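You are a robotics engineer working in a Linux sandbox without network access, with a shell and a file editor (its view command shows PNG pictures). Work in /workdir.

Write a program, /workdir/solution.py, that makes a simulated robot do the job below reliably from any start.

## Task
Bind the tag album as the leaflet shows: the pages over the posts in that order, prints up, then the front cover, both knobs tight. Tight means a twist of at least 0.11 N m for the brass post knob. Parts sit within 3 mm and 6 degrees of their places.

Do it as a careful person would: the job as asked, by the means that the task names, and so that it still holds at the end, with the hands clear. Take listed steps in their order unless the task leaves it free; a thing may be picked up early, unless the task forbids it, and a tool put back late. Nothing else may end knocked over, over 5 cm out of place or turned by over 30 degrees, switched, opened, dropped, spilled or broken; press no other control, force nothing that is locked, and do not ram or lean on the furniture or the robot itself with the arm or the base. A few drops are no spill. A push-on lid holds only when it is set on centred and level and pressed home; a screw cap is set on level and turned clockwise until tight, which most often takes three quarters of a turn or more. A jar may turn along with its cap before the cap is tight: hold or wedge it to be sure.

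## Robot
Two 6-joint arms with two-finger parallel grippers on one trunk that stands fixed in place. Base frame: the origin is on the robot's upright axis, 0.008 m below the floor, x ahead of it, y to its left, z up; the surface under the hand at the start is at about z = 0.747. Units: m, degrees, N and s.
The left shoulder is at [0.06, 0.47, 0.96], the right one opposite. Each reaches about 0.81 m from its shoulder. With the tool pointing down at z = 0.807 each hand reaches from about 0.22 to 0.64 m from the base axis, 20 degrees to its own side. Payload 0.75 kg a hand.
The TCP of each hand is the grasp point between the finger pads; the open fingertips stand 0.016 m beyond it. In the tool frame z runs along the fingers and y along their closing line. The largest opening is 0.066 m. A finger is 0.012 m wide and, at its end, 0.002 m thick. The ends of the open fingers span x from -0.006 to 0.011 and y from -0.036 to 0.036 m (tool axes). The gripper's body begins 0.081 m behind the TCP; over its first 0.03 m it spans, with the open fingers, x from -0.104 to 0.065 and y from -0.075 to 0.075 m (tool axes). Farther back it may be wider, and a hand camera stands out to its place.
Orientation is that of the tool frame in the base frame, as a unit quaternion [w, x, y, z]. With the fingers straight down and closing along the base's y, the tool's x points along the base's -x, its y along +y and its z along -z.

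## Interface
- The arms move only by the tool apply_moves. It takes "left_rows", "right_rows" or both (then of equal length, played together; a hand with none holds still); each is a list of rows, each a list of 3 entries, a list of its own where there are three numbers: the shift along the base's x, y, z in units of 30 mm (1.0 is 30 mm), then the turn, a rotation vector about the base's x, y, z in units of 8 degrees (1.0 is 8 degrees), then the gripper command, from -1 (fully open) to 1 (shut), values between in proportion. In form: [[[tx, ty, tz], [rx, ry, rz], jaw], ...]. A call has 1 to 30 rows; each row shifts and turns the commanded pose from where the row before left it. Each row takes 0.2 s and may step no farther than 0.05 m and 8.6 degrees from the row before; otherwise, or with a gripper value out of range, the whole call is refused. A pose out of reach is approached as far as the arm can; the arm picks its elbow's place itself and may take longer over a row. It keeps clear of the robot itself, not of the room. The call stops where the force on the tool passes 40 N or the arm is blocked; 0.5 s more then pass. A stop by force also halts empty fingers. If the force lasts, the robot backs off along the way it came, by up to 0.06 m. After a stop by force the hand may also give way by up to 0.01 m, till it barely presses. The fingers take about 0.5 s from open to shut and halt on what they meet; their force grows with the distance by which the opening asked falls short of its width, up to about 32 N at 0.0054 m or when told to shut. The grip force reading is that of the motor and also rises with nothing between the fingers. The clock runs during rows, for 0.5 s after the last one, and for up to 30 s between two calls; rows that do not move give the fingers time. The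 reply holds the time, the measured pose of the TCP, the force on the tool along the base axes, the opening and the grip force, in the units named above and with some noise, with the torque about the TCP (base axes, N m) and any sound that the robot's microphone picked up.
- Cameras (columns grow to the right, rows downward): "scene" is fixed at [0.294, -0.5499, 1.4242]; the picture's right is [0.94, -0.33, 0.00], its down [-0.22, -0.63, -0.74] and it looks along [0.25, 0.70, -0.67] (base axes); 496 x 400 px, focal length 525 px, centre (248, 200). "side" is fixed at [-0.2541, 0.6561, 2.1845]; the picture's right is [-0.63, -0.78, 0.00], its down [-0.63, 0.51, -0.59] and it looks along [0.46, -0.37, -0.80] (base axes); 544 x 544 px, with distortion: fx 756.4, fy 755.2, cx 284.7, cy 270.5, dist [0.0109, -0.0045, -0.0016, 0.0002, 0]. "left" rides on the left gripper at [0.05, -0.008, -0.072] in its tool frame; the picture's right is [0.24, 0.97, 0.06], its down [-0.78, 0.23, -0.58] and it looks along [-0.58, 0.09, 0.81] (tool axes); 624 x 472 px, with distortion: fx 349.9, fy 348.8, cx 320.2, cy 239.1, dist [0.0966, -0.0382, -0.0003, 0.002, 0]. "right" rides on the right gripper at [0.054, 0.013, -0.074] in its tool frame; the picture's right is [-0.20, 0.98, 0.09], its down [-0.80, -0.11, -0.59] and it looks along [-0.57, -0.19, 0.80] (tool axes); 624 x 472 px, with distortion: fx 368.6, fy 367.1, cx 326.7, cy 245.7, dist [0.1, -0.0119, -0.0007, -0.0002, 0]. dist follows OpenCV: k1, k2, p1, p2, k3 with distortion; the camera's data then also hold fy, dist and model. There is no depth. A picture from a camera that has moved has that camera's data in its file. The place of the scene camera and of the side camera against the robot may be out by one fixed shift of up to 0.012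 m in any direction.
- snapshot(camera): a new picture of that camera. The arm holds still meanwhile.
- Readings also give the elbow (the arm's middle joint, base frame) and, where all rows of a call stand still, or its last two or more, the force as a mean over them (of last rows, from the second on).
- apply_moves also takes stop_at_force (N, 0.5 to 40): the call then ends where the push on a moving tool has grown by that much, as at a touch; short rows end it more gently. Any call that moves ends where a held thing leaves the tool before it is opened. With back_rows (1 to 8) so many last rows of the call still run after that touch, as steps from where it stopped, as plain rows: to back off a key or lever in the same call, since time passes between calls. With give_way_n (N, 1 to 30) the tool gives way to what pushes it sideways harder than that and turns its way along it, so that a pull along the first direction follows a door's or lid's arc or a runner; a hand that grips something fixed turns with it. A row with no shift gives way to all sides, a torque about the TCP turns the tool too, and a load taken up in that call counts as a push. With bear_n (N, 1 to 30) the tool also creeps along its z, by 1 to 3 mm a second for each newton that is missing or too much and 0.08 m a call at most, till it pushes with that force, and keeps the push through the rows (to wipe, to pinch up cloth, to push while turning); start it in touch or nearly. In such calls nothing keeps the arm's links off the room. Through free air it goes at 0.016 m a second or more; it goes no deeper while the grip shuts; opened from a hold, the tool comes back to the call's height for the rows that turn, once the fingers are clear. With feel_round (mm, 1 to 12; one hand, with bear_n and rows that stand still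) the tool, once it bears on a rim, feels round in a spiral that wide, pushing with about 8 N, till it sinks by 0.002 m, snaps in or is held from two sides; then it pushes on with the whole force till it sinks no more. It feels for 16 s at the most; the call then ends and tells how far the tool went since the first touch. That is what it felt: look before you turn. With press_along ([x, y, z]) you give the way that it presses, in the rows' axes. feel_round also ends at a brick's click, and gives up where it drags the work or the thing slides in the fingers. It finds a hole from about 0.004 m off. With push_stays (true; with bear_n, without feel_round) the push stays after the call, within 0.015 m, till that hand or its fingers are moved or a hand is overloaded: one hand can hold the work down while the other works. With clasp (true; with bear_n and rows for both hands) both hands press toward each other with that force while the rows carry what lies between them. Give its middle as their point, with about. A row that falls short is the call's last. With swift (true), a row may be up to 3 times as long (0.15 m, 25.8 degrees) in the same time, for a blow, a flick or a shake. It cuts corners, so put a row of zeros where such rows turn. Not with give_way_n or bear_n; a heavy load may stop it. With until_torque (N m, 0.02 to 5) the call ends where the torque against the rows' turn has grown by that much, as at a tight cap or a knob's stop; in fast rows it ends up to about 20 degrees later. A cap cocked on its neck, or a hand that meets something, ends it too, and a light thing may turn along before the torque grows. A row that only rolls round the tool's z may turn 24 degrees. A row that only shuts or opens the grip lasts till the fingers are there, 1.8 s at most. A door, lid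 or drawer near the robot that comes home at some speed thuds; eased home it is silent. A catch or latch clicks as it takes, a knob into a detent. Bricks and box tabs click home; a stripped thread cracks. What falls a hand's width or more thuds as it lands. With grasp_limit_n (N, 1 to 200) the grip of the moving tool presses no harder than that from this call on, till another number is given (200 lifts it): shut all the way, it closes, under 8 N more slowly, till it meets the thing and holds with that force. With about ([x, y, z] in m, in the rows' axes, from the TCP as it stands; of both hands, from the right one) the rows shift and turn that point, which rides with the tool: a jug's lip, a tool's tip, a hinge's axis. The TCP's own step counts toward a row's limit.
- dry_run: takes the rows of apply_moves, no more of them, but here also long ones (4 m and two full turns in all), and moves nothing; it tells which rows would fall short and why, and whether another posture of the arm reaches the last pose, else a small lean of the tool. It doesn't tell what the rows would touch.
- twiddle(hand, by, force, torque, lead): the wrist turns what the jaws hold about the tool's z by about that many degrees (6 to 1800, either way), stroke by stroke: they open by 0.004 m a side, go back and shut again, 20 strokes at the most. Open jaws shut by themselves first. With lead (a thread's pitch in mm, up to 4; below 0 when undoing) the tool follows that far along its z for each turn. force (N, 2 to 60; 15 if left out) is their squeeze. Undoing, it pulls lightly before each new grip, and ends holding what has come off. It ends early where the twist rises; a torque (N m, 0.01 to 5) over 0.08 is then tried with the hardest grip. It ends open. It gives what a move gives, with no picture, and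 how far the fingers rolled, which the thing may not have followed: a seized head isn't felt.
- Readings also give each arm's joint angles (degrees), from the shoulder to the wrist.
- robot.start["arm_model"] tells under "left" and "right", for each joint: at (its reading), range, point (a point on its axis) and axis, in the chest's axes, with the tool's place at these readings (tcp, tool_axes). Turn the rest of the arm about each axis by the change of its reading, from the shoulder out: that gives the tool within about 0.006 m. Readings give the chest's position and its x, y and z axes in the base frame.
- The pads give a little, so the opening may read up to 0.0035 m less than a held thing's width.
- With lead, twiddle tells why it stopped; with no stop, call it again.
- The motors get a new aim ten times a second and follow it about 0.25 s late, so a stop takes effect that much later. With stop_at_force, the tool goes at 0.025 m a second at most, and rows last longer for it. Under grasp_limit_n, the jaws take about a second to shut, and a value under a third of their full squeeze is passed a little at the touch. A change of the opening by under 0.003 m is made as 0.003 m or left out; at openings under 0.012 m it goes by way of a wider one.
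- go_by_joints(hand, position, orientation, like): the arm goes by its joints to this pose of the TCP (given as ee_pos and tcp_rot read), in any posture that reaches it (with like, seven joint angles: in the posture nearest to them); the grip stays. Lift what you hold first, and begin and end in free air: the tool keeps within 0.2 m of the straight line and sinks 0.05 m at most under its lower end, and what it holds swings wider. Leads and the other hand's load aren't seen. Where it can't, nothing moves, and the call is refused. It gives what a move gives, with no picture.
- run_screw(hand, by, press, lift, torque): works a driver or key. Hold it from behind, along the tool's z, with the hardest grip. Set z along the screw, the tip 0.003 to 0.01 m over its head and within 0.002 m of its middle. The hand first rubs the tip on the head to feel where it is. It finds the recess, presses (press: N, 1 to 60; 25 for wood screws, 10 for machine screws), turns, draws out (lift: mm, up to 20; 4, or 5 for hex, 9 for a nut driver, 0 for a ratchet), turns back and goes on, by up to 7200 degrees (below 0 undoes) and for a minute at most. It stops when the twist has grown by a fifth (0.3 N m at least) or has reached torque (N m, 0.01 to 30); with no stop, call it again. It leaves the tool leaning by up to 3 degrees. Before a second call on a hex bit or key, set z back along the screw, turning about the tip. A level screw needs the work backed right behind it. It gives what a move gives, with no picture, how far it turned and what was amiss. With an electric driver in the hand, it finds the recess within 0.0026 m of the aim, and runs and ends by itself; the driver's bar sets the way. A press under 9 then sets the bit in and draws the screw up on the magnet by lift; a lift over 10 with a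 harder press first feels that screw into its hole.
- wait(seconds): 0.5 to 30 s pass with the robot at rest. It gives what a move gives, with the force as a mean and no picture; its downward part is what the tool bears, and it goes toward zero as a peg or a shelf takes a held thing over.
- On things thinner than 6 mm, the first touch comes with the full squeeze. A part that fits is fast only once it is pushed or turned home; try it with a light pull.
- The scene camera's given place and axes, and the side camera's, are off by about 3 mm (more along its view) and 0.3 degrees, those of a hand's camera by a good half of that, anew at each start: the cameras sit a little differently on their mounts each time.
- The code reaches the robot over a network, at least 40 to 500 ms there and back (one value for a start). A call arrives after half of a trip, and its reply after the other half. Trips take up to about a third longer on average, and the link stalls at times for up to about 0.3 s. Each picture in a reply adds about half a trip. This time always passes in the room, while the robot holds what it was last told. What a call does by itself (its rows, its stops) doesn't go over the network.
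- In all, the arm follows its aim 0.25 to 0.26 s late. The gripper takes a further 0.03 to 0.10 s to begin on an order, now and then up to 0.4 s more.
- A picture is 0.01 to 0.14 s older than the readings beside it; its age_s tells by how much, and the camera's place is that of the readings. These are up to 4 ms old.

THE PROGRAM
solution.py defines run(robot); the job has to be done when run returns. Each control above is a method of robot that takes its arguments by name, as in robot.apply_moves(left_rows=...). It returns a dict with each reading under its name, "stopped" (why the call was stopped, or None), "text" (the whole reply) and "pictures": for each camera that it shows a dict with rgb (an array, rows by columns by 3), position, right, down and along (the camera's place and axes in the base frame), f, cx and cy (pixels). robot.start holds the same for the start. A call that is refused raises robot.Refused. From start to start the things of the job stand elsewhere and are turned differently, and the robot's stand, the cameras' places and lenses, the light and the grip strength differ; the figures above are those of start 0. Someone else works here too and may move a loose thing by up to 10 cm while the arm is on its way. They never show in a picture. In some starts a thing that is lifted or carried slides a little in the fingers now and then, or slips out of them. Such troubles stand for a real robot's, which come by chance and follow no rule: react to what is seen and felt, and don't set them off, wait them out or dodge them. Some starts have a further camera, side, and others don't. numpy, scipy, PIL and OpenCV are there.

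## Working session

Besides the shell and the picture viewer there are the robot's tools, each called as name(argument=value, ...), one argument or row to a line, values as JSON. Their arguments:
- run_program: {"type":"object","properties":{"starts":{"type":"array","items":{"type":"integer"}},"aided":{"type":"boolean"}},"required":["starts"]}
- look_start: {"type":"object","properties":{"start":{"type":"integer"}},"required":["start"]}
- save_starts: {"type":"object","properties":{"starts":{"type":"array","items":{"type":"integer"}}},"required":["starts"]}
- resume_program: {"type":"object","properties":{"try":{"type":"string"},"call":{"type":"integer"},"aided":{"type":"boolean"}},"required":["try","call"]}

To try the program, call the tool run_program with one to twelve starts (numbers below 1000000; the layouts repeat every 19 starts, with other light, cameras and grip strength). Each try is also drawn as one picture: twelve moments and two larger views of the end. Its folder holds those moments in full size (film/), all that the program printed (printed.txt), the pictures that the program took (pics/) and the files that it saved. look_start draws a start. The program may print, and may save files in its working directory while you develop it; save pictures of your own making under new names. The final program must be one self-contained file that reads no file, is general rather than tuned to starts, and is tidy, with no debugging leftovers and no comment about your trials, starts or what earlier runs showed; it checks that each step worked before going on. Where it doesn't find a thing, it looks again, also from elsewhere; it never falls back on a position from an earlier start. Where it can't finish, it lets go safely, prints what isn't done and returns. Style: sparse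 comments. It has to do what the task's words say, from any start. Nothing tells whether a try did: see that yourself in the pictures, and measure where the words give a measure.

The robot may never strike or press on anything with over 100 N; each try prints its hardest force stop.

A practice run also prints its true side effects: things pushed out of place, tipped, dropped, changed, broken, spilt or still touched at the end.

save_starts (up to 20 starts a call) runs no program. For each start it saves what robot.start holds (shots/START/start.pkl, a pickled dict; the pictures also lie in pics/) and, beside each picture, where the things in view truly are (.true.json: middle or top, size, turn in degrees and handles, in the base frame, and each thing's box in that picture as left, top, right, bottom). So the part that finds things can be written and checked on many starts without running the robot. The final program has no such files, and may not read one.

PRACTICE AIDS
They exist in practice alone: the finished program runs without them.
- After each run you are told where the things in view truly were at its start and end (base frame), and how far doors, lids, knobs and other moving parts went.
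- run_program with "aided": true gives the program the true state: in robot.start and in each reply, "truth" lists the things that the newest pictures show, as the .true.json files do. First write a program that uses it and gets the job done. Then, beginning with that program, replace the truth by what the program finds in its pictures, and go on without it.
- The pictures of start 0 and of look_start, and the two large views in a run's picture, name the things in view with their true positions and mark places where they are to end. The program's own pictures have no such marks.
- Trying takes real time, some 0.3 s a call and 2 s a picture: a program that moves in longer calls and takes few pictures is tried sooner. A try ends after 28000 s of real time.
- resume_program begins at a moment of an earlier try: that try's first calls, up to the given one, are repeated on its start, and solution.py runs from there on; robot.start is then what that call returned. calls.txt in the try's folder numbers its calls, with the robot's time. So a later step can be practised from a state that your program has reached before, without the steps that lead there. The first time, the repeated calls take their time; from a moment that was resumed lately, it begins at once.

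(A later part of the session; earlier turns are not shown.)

View /workdir/v/a.png

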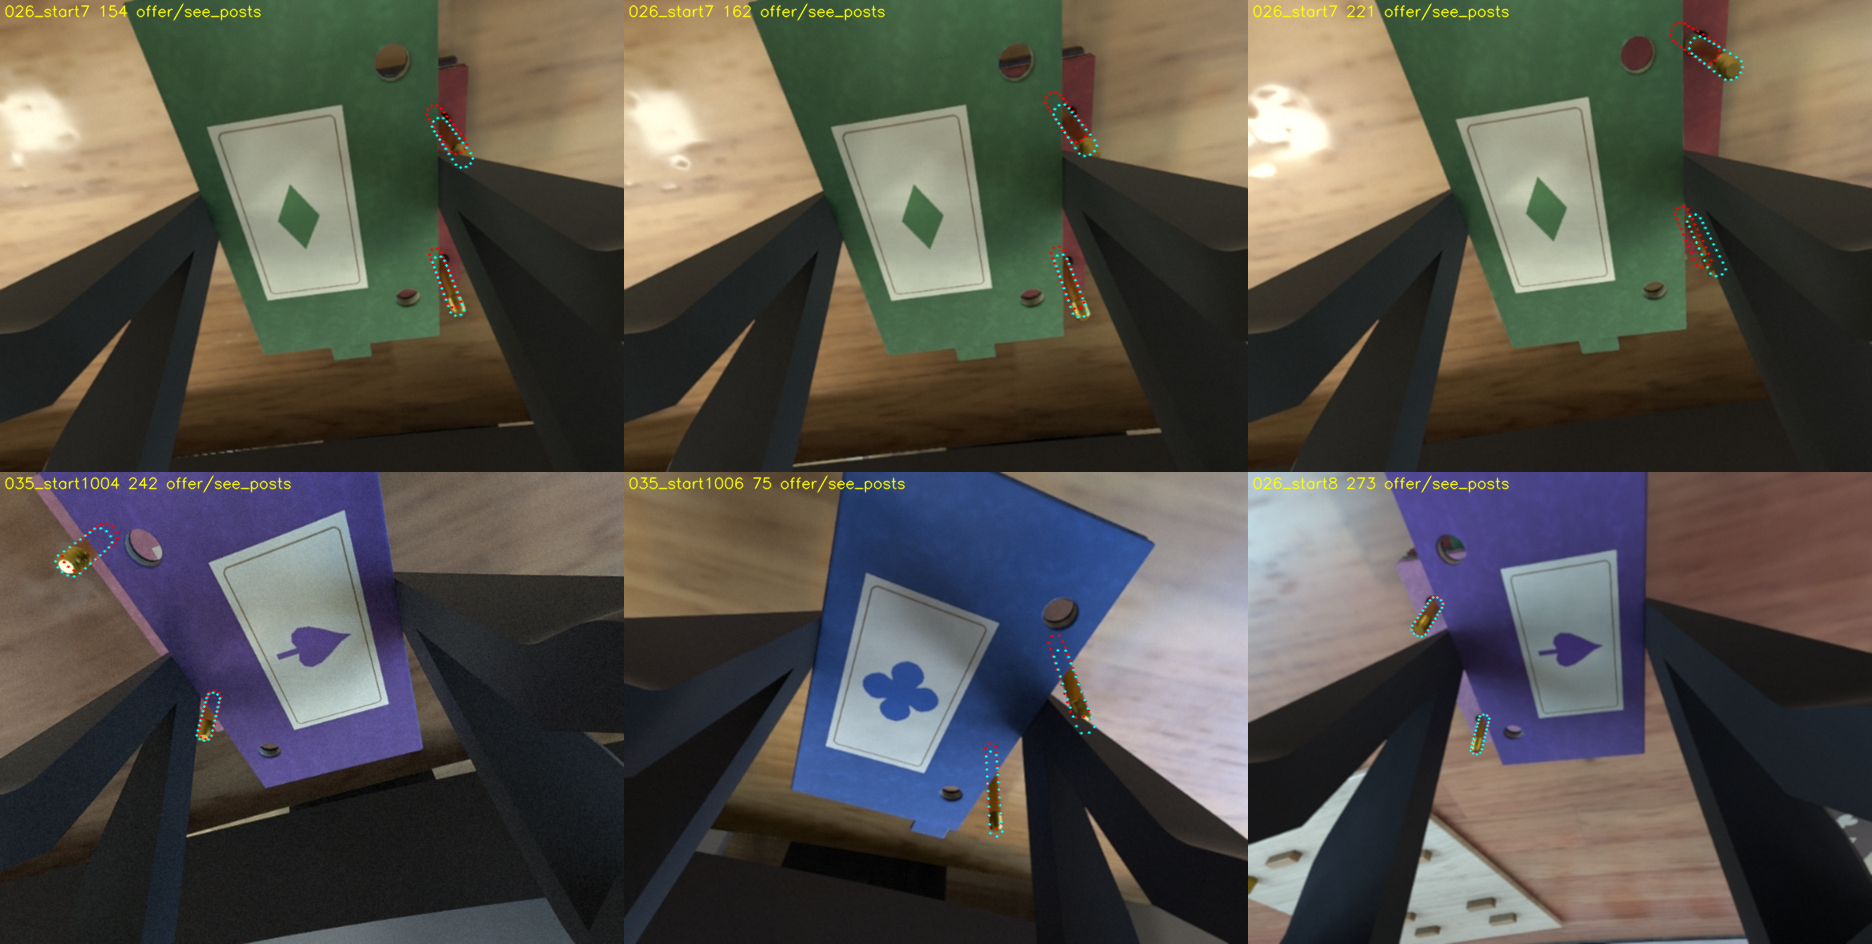

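run_program(
  starts=[1008,1009,1011,1012],
)

```text
start 1008: the program ran to its end; ended at 2163 s after 1201 calls; force stops 0; side effects: none; picture: runs/036_start1008/film.png
truly, at the start (base frame, m): album back cover middle [0.516, -0.005, 0.762], turned 48.0 degrees; blue album page middle [0.584, 0.138, 0.756], turned 76.0 degrees; yellow album page middle [0.63, -0.261, 0.758], turned 76.0 degrees; red album page middle [0.618, -0.17, 0.758], turned -81.0 degrees; green album page middle [0.442, 0.231, 0.756], turned -90.0 degrees; pink album page middle [0.478, -0.282, 0.758], turned -77.0 degrees; purple album page middle [0.478, -0.18, 0.758], turned 71.0 degrees; orange album page middle [0.449, 0.125, 0.756], turned 86.0 degrees; album front cover middle [0.578, 0.243, 0.756], turned -102.0 degrees; brass post knob middle [0.627, -0.325, 0.754], turned -12.0 degrees; brass post knob middle [0.527, -0.363, 0.754], turned -145.0 degrees; yellow t-shirt middle [0.41, -0.741, 0.766], its own corners (two of the hem, then the upper outer ends) [[0.474, -0.753, 0.74], [0.438, -0.668, 0.74], [0.405, -0.644, 0.74], [0.461, -0.818, 0.74]], the middle of its top edge [0.309, -0.729, 0.74], 20% lying open; page board middle [0.512, 0.186, 0.746], turned -87.0 degrees
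truly, at the end (base frame, m): album back cover middle [0.283, 0.007, 0.762], turned -2.0 degrees; blue album page middle [0.283, 0.011, 0.745], turned -2.0 degrees; yellow album page middle [0.284, 0.011, 0.75], turned -2.0 degrees; red album page middle [0.284, 0.011, 0.754], turned -2.0 degrees; green album page middle [0.283, 0.011, 0.758], turned -2.0 degrees; pink album page middle [0.283, 0.011, 0.763], turned -1.0 degrees; purple album page middle [0.283, 0.011, 0.767], turned -1.0 degrees; orange album page middle [0.283, 0.011, 0.771], turned -2.0 degrees; album front cover middle [0.283, 0.006, 0.776], turned -1.0 degrees; brass post knob middle [0.265, -0.023, 0.785], turned 106.0 degrees; brass post knob middle [0.266, 0.037, 0.785], turned -7.0 degrees; cover board middle [0.552, -0.26, 0.747], turned -84.0 degrees; page board middle [0.512, 0.186, 0.746], turned -87.0 degrees; yellow t-shirt middle [0.41, -0.741, 0.766], its own corners (two of the hem, then the upper outer ends) [[0.474, -0.753, 0.74], [0.438, -0.668, 0.74], [0.405, -0.644, 0.74], [0.461, -0.818, 0.74]], the middle of its top edge [0.309, -0.729, 0.74], 20% lying open
marks [2, 32, 36, 144, 172, 213, 244, 273, 299, 330, 354, 905, 1199] clock 2163.0
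32 cal [[-0.1, 0.1, -0.3, -0.3, 0.6, -3.7], [1.2, 0.3, -0.6, -2.9, -0.1, 1.2]] misfit [ 1.05 16.12] 42 s 0.967
36 blyeregrpipuor
107 TROUBLE the blue page does not go over the posts ['attempt', 'bind', 'thread']
391 !! stopped in row 9 (right hand): the held thing left the tool; the commanded pose is now the []
391 TROUBLE the right arm was stopped: stopped in row 9 (right hand): the held thi ['go', 'follow', 'play']
431 holds True
690 TROUBLE the fingers do not get round a knob ['attempt', 'fasten', 'grip_knob']
791 TROUBLE the fingers do not get round a knob ['attempt', 'fasten', 'grip_knob']
899 twist 0.180 l 7 steps 23.0
1042 twist 0.056 r 12 steps 22.4
1169 twist 0.164 r 11 steps 22.9
1193 twist 0.125 r 12 steps 23.1
1201 DONE

start 1009: the program ran to its end; ended at 985 s after 622 calls; force stops 0; side effects: none; picture: runs/036_start1009/film.png
truly, at the start (base frame, m): album back cover middle [0.542, -0.064, 0.767], turned -100.0 degrees; blue album page middle [0.488, -0.23, 0.759], turned -77.0 degrees; yellow album page middle [0.641, -0.314, 0.759], turned -83.0 degrees; red album page middle [0.613, 0.188, 0.759], turned 53.0 degrees; green album page middle [0.498, -0.323, 0.759], turned -83.0 degrees; pink album page middle [0.633, -0.227, 0.759], turned -94.0 degrees; purple album page middle [0.596, 0.09, 0.759], turned 71.0 degrees; orange album page middle [0.47, 0.123, 0.759], turned 73.0 degrees; album front cover middle [0.49, 0.213, 0.76], turned -84.0 degrees; brass post knob middle [0.623, -0.406, 0.756], turned 138.0 degrees; brass post knob middle [0.542, -0.37, 0.756], turned 97.0 degrees; yellow t-shirt middle [0.382, -0.768, 0.769], its own corners (two of the hem, then the upper outer ends) [[0.445, -0.784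, 0.742], [0.414, -0.698, 0.742], [0.383, -0.672, 0.742], [0.428, -0.849, 0.742]], the middle of its top edge [0.281, -0.75, 0.743], 20% lying open; page board middle [0.539, 0.153, 0.749], turned -104.0 degrees
truly, at the end (base frame, m): album back cover middle [0.28, 0.006, 0.767], turned -3.0 degrees; blue album page middle [0.281, 0.01, 0.748], turned -3.0 degrees; yellow album page middle [0.281, 0.011, 0.753], turned -3.0 degrees; red album page middle [0.281, 0.011, 0.758], turned -3.0 degrees; green album page middle [0.28, 0.011, 0.762], turned -3.0 degrees; pink album page middle [0.28, 0.009, 0.767], turned -3.0 degrees; purple album page middle [0.281, 0.01, 0.772], turned -4.0 degrees; orange album page middle [0.28, 0.01, 0.776], turned -3.0 degrees; album front cover middle [0.28, 0.006, 0.781], turned -4.0 degrees; brass post knob middle [0.278, -0.013, 0.793], turned 7.0 degrees; brass post knob middle [0.263, 0.039, 0.791], turned -75.0 degrees; cover board middle [0.562, -0.304, 0.749], turned -87.0 degrees; leaflet middle [0.82, -0.095, 0.873], turned -87.0 degrees; page board middle [0.539, 0.153, 0.749], turned -104.0 degrees
marks [2, 32, 36, 80, 103, 129, 159, 181, 222, 244, 267, 530] clock 985.1
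32 cal [[-0.5, -0.0, 0.1, 1.2, 0.6, -5.3], [1.8, 0.5, -0.5, -4.4, 0.1, 3.3]] misfit [1.25 3.04] 41 s 1.047
36 blyeregrpipuor
324 holds False
324 TROUBLE the knob does not go on its post ['attempt', 'fasten', 'cap']
524 twist 0.178 l 6 steps 27.0
571 holds True
594 TROUBLE the knob is not on its post ['attempt', 'fasten', 'grip_knob']
604 TROUBLE a part is out of reach ['carry', 'drag', 'stroke']
610 TROUBLE a part is out of reach ['carry', 'drag', 'stroke']
614 TROUBLE a part is out of reach ['carry', 'drag', 'stroke']
618 TROUBLE a part is out of reach ['carry', 'drag', 'stroke']
622 TROUBLE a part is out of reach ['carry', 'drag', 'stroke']
622 GAVE UP a part is out of reach

start 1011: the program ran to its end; ended at 985 s after 555 calls; force stops 0; side effects: tj back is still touched; picture: runs/036_start1011/film.png
truly, at the start (base frame, m): album back cover middle [0.515, -0.041, 0.764], turned 46.0 degrees; blue album page middle [0.625, 0.159, 0.758], turned 74.0 degrees; yellow album page middle [0.611, -0.149, 0.757], turned 94.0 degrees; red album page middle [0.617, 0.269, 0.758], turned 111.0 degrees; green album page middle [0.616, -0.25, 0.757], turned 123.0 degrees; pink album page middle [0.496, 0.153, 0.758], turned 75.0 degrees; purple album page middle [0.485, -0.252, 0.757], turned -83.0 degrees; orange album page middle [0.48, -0.156, 0.757], turned -91.0 degrees; album front cover middle [0.493, 0.251, 0.758], turned -56.0 degrees; brass post knob middle [0.587, -0.327, 0.754], turned 51.0 degrees; brass post knob middle [0.508, -0.349, 0.754], turned -73.0 degrees; cover board middle [0.55, -0.24, 0.747], turned -87.0 degrees; yellow t-shirt middle [0.378, -0.709, 0.768], its own corners (two of the hem, then the upper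 outer ends) [[0.441, -0.725, 0.742], [0.41, -0.639, 0.742], [0.379, -0.613, 0.741], [0.424, -0.79, 0.741]], the middle of its top edge [0.277, -0.691, 0.742], 20% lying open
truly, at the end (base frame, m): album back cover middle [0.287, 0.001, 0.764], turned -1.0 degrees; blue album page middle [0.287, 0.005, 0.747], turned -1.0 degrees; yellow album page middle [0.288, 0.004, 0.751], turned -2.0 degrees; red album page middle [0.287, 0.005, 0.756], turned -1.0 degrees; green album page middle [0.288, 0.005, 0.76], turned -2.0 degrees; pink album page middle [0.287, 0.004, 0.764], turned -1.0 degrees; purple album page middle [0.288, 0.004, 0.768], turned -1.0 degrees; orange album page middle [0.287, 0.005, 0.773], turned -1.0 degrees; album front cover middle [0.287, 0.0, 0.777], turned -1.0 degrees; brass post knob middle [0.265, 0.046, 0.787], turned -80.0 degrees; brass post knob middle [0.508, -0.349, 0.754], turned -73.0 degrees; cover board middle [0.55, -0.24, 0.747], turned -87.0 degrees; page board middle [0.553, 0.207, 0.748], turned -85.0 degrees
marks [2, 32, 36, 104, 148, 176, 202, 233, 259, 283, 310] clock 984.8
32 cal [[1.3, 0.2, -0.2, -2.4, -1.8, 0.8], [-0.7, 0.1, -0.1, 0.9, 0.4, -0.5]] misfit [1.24 4.14] 42 s 0.973
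36 blyeregrpipuor
368 holds True
399 TROUBLE the knob is not on its post ['attempt', 'fasten', 'grip_knob']
427 TROUBLE the knob is not on its post ['attempt', 'fasten', 'grip_knob']
462 TROUBLE the knob is not on its post ['attempt', 'fasten', 'grip_knob']
488 TROUBLE the knob is not on its post ['attempt', 'fasten', 'grip_knob']
508 TROUBLE the album has moved ['fasten', 'reach_knob', 'level_album']
555 TROUBLE the knob is not on its post ['attempt', 'fasten', 'grip_knob']
555 GAVE UP the knob is not on its post

start 1012: the program ran to its end; ended at 1704 s after 1031 calls; force stops 0; side effects: the hand isn't clear of tj knob1; picture: runs/036_start1012/film.png
truly, at the start (base frame, m): album back cover middle [0.522, 0.002, 0.773], turned -117.0 degrees; blue album page middle [0.463, -0.147, 0.766], turned 118.0 degrees; yellow album page middle [0.681, 0.25, 0.764], turned -99.0 degrees; red album page middle [0.596, -0.143, 0.766], turned 101.0 degrees; green album page middle [0.591, -0.24, 0.766], turned 99.0 degrees; pink album page middle [0.664, 0.152, 0.764], turned -84.0 degrees; purple album page middle [0.54, 0.259, 0.764], turned -99.0 degrees; orange album page middle [0.52, 0.163, 0.764], turned 106.0 degrees; album front cover middle [0.45, -0.243, 0.767], turned -95.0 degrees; brass post knob middle [0.558, -0.33, 0.763], turned 30.0 degrees; brass post knob middle [0.492, -0.303, 0.763], turned 113.0 degrees; cover board middle [0.522, -0.229, 0.756], turned -91.0 degrees; page board middle [0.597, 0.205, 0.754], turned -96.0 degrees
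truly, at the end (base frame, m): album back cover middle [0.291, 0.003, 0.773], turned -4.0 degrees; blue album page middle [0.292, 0.008, 0.755], turned -4.0 degrees; yellow album page middle [0.292, 0.008, 0.759], turned -4.0 degrees; red album page middle [0.292, 0.007, 0.764], turned -4.0 degrees; green album page middle [0.292, 0.008, 0.769], turned -4.0 degrees; pink album page middle [0.292, 0.008, 0.774], turned -5.0 degrees; purple album page middle [0.291, 0.007, 0.778], turned -5.0 degrees; orange album page middle [0.291, 0.007, 0.783], turned -4.0 degrees; album front cover middle [0.29, 0.003, 0.788], turned -5.0 degrees; brass post knob middle [0.274, 0.037, 0.798], turned -171.0 degrees; brass post knob middle [0.253, 0.162, 0.756], turned 74.0 degrees; cover board middle [0.522, -0.229, 0.756], turned -91.0 degrees; yellow t-shirt middle [0.294, -0.679, 0.775], its own corners (two of the hem, then the upper outer ends) [[0.354, -0.705, 0.749], [0.336, -0.615, 0.749], [0.309, -0.584, 0.748], [0.328, -0.766, 0.748]], the middle of its top edge [0.197, -0.647, 0.749], 20% lying open; page board middle [0.597, 0.205, 0.754], turned -96.0 degrees
marks [2, 33, 38, 81, 131, 174, 202, 245, 268, 291, 321, 697] clock 1703.7
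33 cal [[-0.2, 0.2, 0.3, -1.9, 0.6, -2.5], [0.1, 0.5, -0.7, 2.1, -1.3, 1.9]] misfit [1.34 4.34] 37 s 1.048
38 blyeregrpipuor
452 TROUBLE the knob is not on its post ['attempt', 'fasten', 'grip_knob']
497 holds False
497 TROUBLE the knob does not go on its post ['attempt', 'fasten', 'cap']
691 twist 0.204 l 2 steps 30.2
798 TROUBLE the knob is not on its post ['attempt', 'fasten', 'grip_knob']
858 holds False
858 TROUBLE the knob does not go on its post ['attempt', 'fasten', 'cap']
871 TROUBLE the album has moved ['fasten', 'see_album', 'level_album']
965 TROUBLE the fingers do not get round a knob ['attempt', 'fasten', 'grip_knob']
996 TROUBLE the knob is not on its post ['attempt', 'fasten', 'grip_knob']
1031 TROUBLE a knob has moved ['fetch', 'take', 'seize']
1031 GAVE UP a knob has moved
```

```bash
cd /workdir; ls; ls dev; wc -l src/*; ls -d runs/* 2>/dev/null | tail -20
```

```text
__pycache__
dev
old
pics
runs
shots
solution.py
src
src_ctx2
src_ctx5
src_ctx6
start0
v
build.sh
cams004.pkl
ed.py
edges.pkl
fits004.pkl
full.py
hooks.py
kn.py
kt.py
kz.py
lib.py
mont.py
multi.py
ov.py
ov2.py
pr1.pkl
pr2.pkl
res.sh
sheet.py
show.py
st.py
t1.py
t10.py
t11.py
t12.py
t13.py
t14.py
t15.py
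t16.py
t17.py
t18.py
t19.py
t2.py
t20.py
t21.py
t22.py
t23.py
t24.py
t25.py
t26.py
t27.py
t28.py
t29.py
t3.py
t30.py
t31.py
t32.py
t33.py
t34.py
t4.py
t40.py
t41.py
t5.py
t50.py
t51.py
t52.py
t53.py
t54.py
t6.py
t7.py
t8.py
t9.py
tr.py
x1.py
x2.py
x3.py
x4.py
x5.py
x6.py
x7.py
xk.py
xr.py
   93 src/a_base.py
  400 src/b_vision.py
  304 src/c_arm.py
  107 src/d_scene.py
  305 src/e_bench.py
  210 src/f_hands.py
  360 src/g_job.py
 1779 total
runs/027_start9
runs/028_start11
runs/028_start12
runs/028_start7
runs/028_start9
runs/029_start9
runs/030_start9
runs/031_start9
runs/032_start9
runs/033_start9
runs/034_start13
runs/034_start15
runs/035_start1004
runs/035_start1005
runs/035_start1006
runs/035_start1007
runs/036_start1008
runs/036_start1009
runs/036_start1011
runs/036_start1012
```

```bash
cd /workdir; cat src/a_base.py src/c_arm.py
```

```text
"""Binds the tag album: pages in the leaflet's order, the front cover, then both knobs."""
import itertools
from types import SimpleNamespace

import cv2
import numpy as np
from scipy.ndimage import gaussian_filter1d
from scipy.optimize import least_squares, linear_sum_assignment
from scipy.spatial.transform import Rotation

MM = 1e-3
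DEG = np.pi / 180
X, Y, Z = np.eye(3)
DOWN = np.diag([-1.0, 1.0, -1.0])


class Trouble(Exception):
    """A step did not work out."""


# ---------------------------------------------------------------- geometry

def rot(v):
    return cv2.Rodrigues(np.asarray(v, float))[0]


def rotvec(R):
    return Rotation.from_matrix(R).as_rotvec()


def pose(R=np.eye(3), p=(0, 0, 0)):
    T = np.eye(4)
    T[:3, :3], T[:3, 3] = R, p
    return T


def shift(x=0.0, y=0.0, z=0.0):
    return pose(p=(x, y, z))


def raised(T, dz):
    return shift(z=dz) @ T


def inv(T):
    return pose(T[:3, :3].T, -T[:3, :3].T @ T[:3, 3])


def apply(T, P):
    return np.asarray(P) @ T[:3, :3].T + T[:3, 3]


def twist(d):
    return pose(rot(d[3:]), d[:3])


def untwist(T):
    return np.r_[T[:3, 3], rotvec(T[:3, :3])]


def step_to(A, B):
    """The shift and the turn, in base axes, that lead from one pose to another."""
    return np.r_[B[:3, 3] - A[:3, 3], rotvec(B[:3, :3] @ A[:3, :3].T)]


def norm(v):
    return np.linalg.norm(v, axis=-1)


def unit(v):
    return v / (norm(v)[..., None] + 1e-12)


def wrap(a):
    return (a + np.pi) % (2 * np.pi) - np.pi


def yaw_of(T):
    return np.arctan2(T[1, 0] - T[0, 1], T[0, 0] + T[1, 1])


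def tilt_of(T):
    return np.arccos(np.clip(T[2, 2], -1, 1))


def flat(p, yaw):
    return pose(rot(Z * yaw), p)


def ring(n):
    a = np.arange(n) * 2 * np.pi / n
    return np.c_[np.cos(a), np.sin(a), np.zeros(n)]



# ---------------------------------------------------------------- the arms

JOINTS = [0, 1, 3, 4, 5, 6]
SHOULDER, WRIST = 1, [3, 4, 5]
FRICTION = np.array([0.18, 1.27, 0.4, 0.15, 0.22, 0.16]) * DEG
SCATTER = np.array([0.1, 0.2, 0.2, 0.1, 0.15, 0.1]) * DEG
REACH, OPEN, TIP = 0.583, 66 * MM, 16 * MM
TIPS = Z * TIP
STIFFNESS = 150
STILL = [[0, 0, 0], [0, 0, 0]]
# Sections through a finger: z, half width, inner face and outer face.
FINGER = np.array([(16.3, 4.8, 0, 2), (-29, 17.5, 3, 17), (-36, 23, 4, 22), (-50, 28, 5, 32)]) * MM
# Outer corners of the hand, and the front and top of the robot's own base plate with a margin.
HAND = np.array([(x, side * y, z) for side in (-1, 1) for x, y, z in (
    (0, 36, 16), (-30, 75, -50), (30, 75, -50), (-30, 75, -105), (30, 75, -105),
    (66, 24, -61), (66, 24, -86), (-105, 22, -95), (-115, 22, -117))]) * MM
PLATE_X, PLATE_Z = 0.178, 0.865


class Halted(Trouble):
    """A move was cut short."""


def hand_pose(p, yaw=0.0, lean=0.0):
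    """Fingers down, turned by yaw and leaning so that they point away from the camera."""
    return pose(rot(Z * yaw) @ rot(-Y * lean) @ DOWN, p)


def heading(T):
    return np.arctan2(-T[0, 1], T[1, 1])


class Arm:
    """One arm. Joint values are readings; poses are true ones, after the calibration."""

    def __init__(self, robot, side):
        start, model = robot.start, robot.start['arm_model'][side]
        self.robot, self.side, self.other = robot, side, None
        chest = np.round(start['chest position'], 3)
        self.q0 = np.array(model['at'])[JOINTS] * DEG
        self.range = np.array(model['range'])[JOINTS] * DEG
        self.points = np.array(model['point'])[JOINTS] + chest
        self.axes = unit(np.array(model['axis'])[JOINTS])
        self.T0 = pose(Rotation.from_matrix(np.transpose(model['tool_axes'])).as_matrix(), model['tcp'] + chest)
        self.shoulder, self.wrist = self.points[1], apply(inv(self.T0), self.points[4])
        self.sign, self.spin = np.sign([self.shoulder[1], self.axes[5] @ self.T0[:3, 2]])
        self.offset, self.mount_error = np.zeros(6), np.zeros(6)
        self.read(start)
        self.lens = View(robot.snapshot(camera=side)['pictures'][side])
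        self.mount = inv(self.at()) @ self.lens.T
        self.mask_margin = 14
        self.command, self.opening, self.queue = self.q.copy(), OPEN, []
        self.load, self.held, self.bracing = None, None, False
        self.levels, self.idle_torques = [], [0.03]
        # Lag filter: errors of the commanded pose (6), sag gains (3), a local joint bias (6) and friction (6).
        self.lag = np.r_[np.zeros(6), np.array([-3.2, -1.0, 0.5]) * DEG, np.zeros(6), FRICTION]
        self.lag_cov = np.diag(np.r_[np.zeros(6), np.array([0.7, 1.2, 1.0]) * DEG, SCATTER, 0.2 * FRICTION] ** 2)
        self.lose_command()

    def chain(self, q):
        """The model's tool pose, Jacobian and joint points at these angles."""
        T, A, P = np.eye(4), np.zeros((6, 3)), np.zeros((6, 3))
        for j, (axis, point) in enumerate(zip(self.axes, self.points)):
            A[j], P[j] = T[:3, :3] @ axis, apply(T, point)
            R = rot(axis * (q[j] - self.q0[j]))
            T = T @ pose(R, point - R @ point)
        T = T @ self.T0
        return T, np.vstack([np.cross(A, T[:3, 3] - P).T, A.T]), P

    def at(self, q=None):
        return self.chain((self.q if q is None else q) + self.offset)[0]

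    def tips(self):
        return apply(self.at(), TIPS)

    def eye(self):
        return self.mount @ twist(self.mount_error)

    def stretch(self, T):
        return norm(apply(T, self.wrist) - self.shoulder)

    def within_reach(self, T):
        out = apply(T, self.wrist) - self.shoulder
        beyond = norm(out[:2]) - np.sqrt(max(REACH ** 2 - out[2] ** 2, 0))
        return shift(*(-unit(out[:2]) * max(beyond, 0))) @ T

    def solve(self, T, q=None):
        """Joint readings for a true pose."""
        fresh = q is None
        if fresh:
            out, out0 = apply(T, self.wrist) - self.shoulder, self.points[4] - self.shoulder
            swing = wrap(np.arctan2(out[1], out[0]) - np.arctan2(out0[1], out0[0]))
            q = np.r_[self.q0[0] + swing * self.axes[0, 2], np.array([35, 70, 0, 75, 0]) * DEG]
            F, J, _ = self.chain(q)
            q[5] = wrap(heading(T) - heading(F)) * np.sign(J[5, 5])
        for _ in range(40):
            F, J, _ = self.chain(q + self.offset)
            miss = step_to(F, T)
            if np.abs(miss).max() < 1e-5:
                return np.r_[q[:5], wrap(q[5])] if fresh else q
            step = np.linalg.solve(J.T @ J + 1e-7 * np.eye(6), J.T @ miss)
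            q = q + step * min(1, 0.3 / np.abs(step).max())
            q[2] = max(q[2], 15 * DEG)
        raise Trouble(f'a pose is out of the {self.side} arm\'s reach')

    def can(self, T):
        x, _, z = apply(T, np.vstack([HAND, apply(self.held, self.load.shape.body * 1.08)]) if self.load else HAND).T
        if self.stretch(T) > REACH + 1e-4 or np.any((x < PLATE_X) & (z < PLATE_Z)):
            return False
        try:
            q = self.solve(T)
        except Trouble:
            return False
        spare = np.array([5, 1, 5, 10, 6, 18]) * DEG
        return bool(np.all((q > self.range[:, 0] + spare) & (q < self.range[:, 1] - spare)) and q[4] > 15 * DEG)

    def read(self, reply):
        """Takes the joints from all the rounded readings together."""
        q = np.array(reply[f'{self.side}_joint angles'])[JOINTS] * DEG
        F, J, P = self.chain(q)
        R = Rotation.from_quat(np.roll(reply[f'{self.side}_tcp_rot'], -1)).as_matrix()
        elbow = np.zeros((3, 6))
        elbow[:, :2] = np.cross(J[3:, :2].T, P[2] - P[:2]).T
        rounding = np.repeat([1.5e-4, 8e-4, 3e-4, 7e-4, 7e-4], 3)
        miss = np.r_[reply[f'{self.side}_ee_pos'] - F[:3, 3], rotvec(R @ F[:3, :3].T),
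                     reply[f'{self.side}_elbow'] - P[2], np.zeros(6)]
        rows = np.vstack([J, elbow, np.eye(6)]) / rounding[:, None]
        self.q = q + np.linalg.lstsq(rows, miss / rounding, rcond=None)[0]
        self.width = reply[f'{self.side}_grip_width']
        self.torque = -R[:, 2] @ reply[f'{self.side}_ft_torque']

    def lag_rows(self, q, way):
        """How the filter's states add to command minus reading."""
        F, J, P = self.chain(q)
        A = J[3:].T
        arm, tool = np.sum(np.cross(P[4] - P, Z) * A, 1), A @ np.cross(F[:3, 2], Z) * 0.1
        sag = np.zeros((6, 3))
        sag[[1, 2, 4], [0, 1, 2]] = -arm[1], -arm[2] - 0.6 * tool[2], -tool[4]
        axes = np.eye(6)
        axes[3:, 3:] = F[:3, :3]
        return np.hstack([-np.linalg.solve(J, axes), sag, np.eye(6), np.diag(way)])

    def lose_command(self):
        self.command = self.q + self.lag_rows(self.q, np.zeros(6)) @ self.lag
        self.lag_cov[:6] = self.lag_cov[:, :6] = 0
        self.lag_cov[:6, :6] = np.diag(np.r_[np.array([4, 4, 10]) * MM, np.full(3, DEG)] ** 2)
        self.queue = []

    def learn(self, before, way):
        """Updates the lag filter after a move through free air."""
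        kept = np.exp(-norm(self.q - before) / (25 * DEG) - 0.03)
        fade = np.r_[np.ones(9), np.full(6, kept), np.ones(6)]
        self.lag *= fade
        P = self.lag_cov * np.outer(fade, fade) + (1 - kept ** 2) * np.diag(np.r_[np.zeros(9), 1.3 * SCATTER, 0.05 * FRICTION] ** 2)
        H = self.lag_rows(self.q, way)
        miss = self.command - self.q - H @ self.lag
        noise = np.where(way == 0, 3 * FRICTION + 0.5 * DEG, SCATTER) ** 2
        gain = P @ H.T @ np.linalg.inv(H @ P @ H.T + np.diag(noise))
        self.lag += gain @ miss
        self.lag_cov = P - gain @ H @ P
        self.command = self.command - H[:, :6] @ self.lag[:6]
        self.lag[:6] = 0

    def plan(self, path, speed=1.0, rest=1):
        """Queues rows along these joint values, each joint led by its friction."""
        last = self.q
        self.before, self.way = self.q, np.zeros(6)
        for q in path:
            self.way = np.where(np.abs(q - last) > 0.02 * DEG, np.sign(q - last), self.way)
            goal, last = q + self.lag_rows(q, self.way) @ self.lag, q
            for n in itertools.count(1):
                poses = [self.chain(c)[0] for c in np.linspace(self.command, goal, n + 1)]
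                steps = np.array([step_to(a, b).reshape(2, 3) for a, b in zip(poses, poses[1:])])
                if np.all(norm(steps) < [0.045 * speed, 8.4 * DEG]):
                    break
            self.queue += [[(p / 0.03).tolist(), (r / (8 * DEG)).tolist()] for p, r in steps]
            self.command = goal
        self.queue += [STILL] * rest

    def play(self, touching=False, **options):
        """Plays the queued rows, together with any that the other arm has waiting."""
        arms = [arm for arm in (self, self.other) if arm.queue]
        while any(arm.queue for arm in arms):
            n = min(30, max(len(arm.queue) for arm in arms))
            rows = {}
            for arm in arms:
                jaw = float(np.clip(1 - 2 * arm.opening / OPEN, -1, 1))
                rows[f'{arm.side}_rows'] = [row + [jaw] for row in (arm.queue + [STILL] * n)[:n]]
                arm.queue = arm.queue[n:]
            reply = self.robot.apply_moves(**rows, **options)
            self.read(reply)
            self.other.read(reply)
            if reply['stopped']:
                for arm in arms:
                    arm.lose_command()
                raise Halted(f'the {self.side} arm was stopped: {reply["stopped"]}')
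        for arm in arms:
            if arm is not self or not touching:
                arm.learn(arm.before, arm.way)

    def follow(self, path, speed=1.0, touching=False, rest=2, **options):
        self.plan(path, speed, rest)
        self.play(touching, **options)

    def route(self, *goals):
        """Joint values along straight lines through these poses, turning the way the wrist allows."""
        path = [self.q]
        for goal in goals:
            here, J, _ = self.chain(path[-1] + self.offset)
            rough = (self.solve(goal) - path[-1])[[0, 5]] @ np.sign(J[5, [0, 5]])
            turn = rough + wrap(heading(goal) - heading(here) - rough)
            tip = rotvec(rot(-Z * turn) @ goal[:3, :3] @ here[:3, :3].T)
            line = goal[:3, 3] - here[:3, 3]
            n = int(max(norm(line) / 0.038, np.hypot(turn, norm(tip)) / (8 * DEG))) + 1
            for a in np.arange(1, n) / n:
                T = pose(rot(Z * turn * a) @ rot(tip * a) @ here[:3, :3], here[:3, 3] + line * a)
                path.append(self.solve(self.within_reach(T), path[-1]))
            path.append(self.solve(goal, path[-1]))
        return path[1:]

    def go(self, *goals, speed=1.0, touching=False):
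        if self.queue:
            self.play()
        self.follow(self.route(*goals), speed, touching)

    def grip(self, opening, force=None):
        self.opening = opening
        self.queue.append(STILL)
        self.play(True, **({} if force is None else {'grasp_limit_n': force}))

    def swung(self, q, point, z):
        """These joints, with the shoulder alone turned till a point of the tool is at height z."""
        q = q.copy()
        for _ in range(3):
            F, J, P = self.chain(q + self.offset)
            p = apply(F, point)
            q[SHOULDER] += (z - p[2]) / np.cross(J[3:, SHOULDER], p - P[SHOULDER])[2]
        return q

    def above(self, T, point, height):
        return self.at(self.swung(self.solve(T), point, apply(T, point)[2] + height))

    def aim(self, T, point, within, turn=1 * DEG, tries=7):
        """Trims the wrist, so that a swing of the shoulder brings the point to where T has it."""
        goal = apply(T, point)
        for n in range(tries + 1):
            F, J, P = self.chain(self.swung(self.q, point, goal[2]) + self.offset)
            p = apply(F, point)
            miss = np.r_[(goal - p)[:2], wrap(heading(T) - heading(F))]
            if n == tries or norm(miss / [within, within, turn]) < 1 + 0.1 * n:
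                return miss
            A = J[3:, WRIST].T
            trim = np.zeros(6)
            trim[WRIST] = np.linalg.solve(np.vstack([np.cross(A, p - P[WRIST]).T[:2], A[:, 2]]), miss)
            share = np.abs(trim[WRIST]) / [within / 0.2, within / 0.2, turn]
            trim[WRIST] *= (share > 0.5) | (share == share.max())
            # Small steps stick, so each joint takes a run-up.
            run_up = self.q + trim - np.sign(trim) * np.maximum(np.abs(trim), 1.3 * DEG)
            self.follow([run_up, run_up, self.q + trim])

    def swing(self, point, z, touching=False, stir=0.0):
        """Swings the shoulder till the point is at height z, stirs it round there and tells how far it got."""
        goal = self.swung(self.q, point, z)
        path = list(np.linspace(self.q, goal, int(abs(goal - self.q)[SHOULDER] / (0.6 * DEG)) + 2)[1:])
        if stir:
            path += [goal + np.r_[0, 0, 0, d] * stir / 0.2 for d in ring(8)] + [goal]
        self.follow(path, touching=touching)
        return apply(self.at(), point)[2]

    def press(self, force, q=None):
        """Leans on what the hand rests on with about this force, from these joints if they are given."""
        q = self.q if q is None else np.r_[q[:5], self.q[5]]
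        depth = force * norm((self.tips() - self.shoulder)[:2]) ** 2 / STIFFNESS
        self.follow([self.swung(q, TIPS, self.tips()[2] - depth)], touching=True, rest=0)

    def winding(self):
        """How far the wrist is rolled clockwise from its middle."""
        return self.q[5] * self.spin

    def roll(self, angle):
        """Rolls the wrist clockwise; gives the twist that it then meets beyond its own friction."""
        n = int(abs(angle) / (23 * DEG)) + 1
        turn = self.chain(self.command)[1][3:, 5] * self.spin * angle / n
        self.command = self.command + np.r_[np.zeros(5), angle * self.spin]
        self.queue += [[[0, 0, 0], (turn / (8 * DEG)).tolist()]] * n
        self.play(True)
        return self.torque - np.median(self.idle_torques)

    def blot_fingers(self, view, width):
        back = inv(self.eye())
        for side in (-1, 1):
            cuts = [[(x, side * (width / 2 + y), z) for x in (-half, half) for y in faces] for z, half, *faces in FINGER]
            for a, b in zip(cuts, cuts[1:]):
                view.blot(view.hidden, apply(back, a + b), self.mask_margin)

    def look(self):
        view = View(self.robot.snapshot(camera=self.side)['pictures'][self.side])
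        F, J, _ = self.chain(self.q)
        self.q = self.q + np.linalg.solve(J, step_to(F, view.T @ inv(self.mount)))
        view.T, view.arm = self.at() @ self.eye(), self
        self.blot_fingers(view, self.width)
        return view
```

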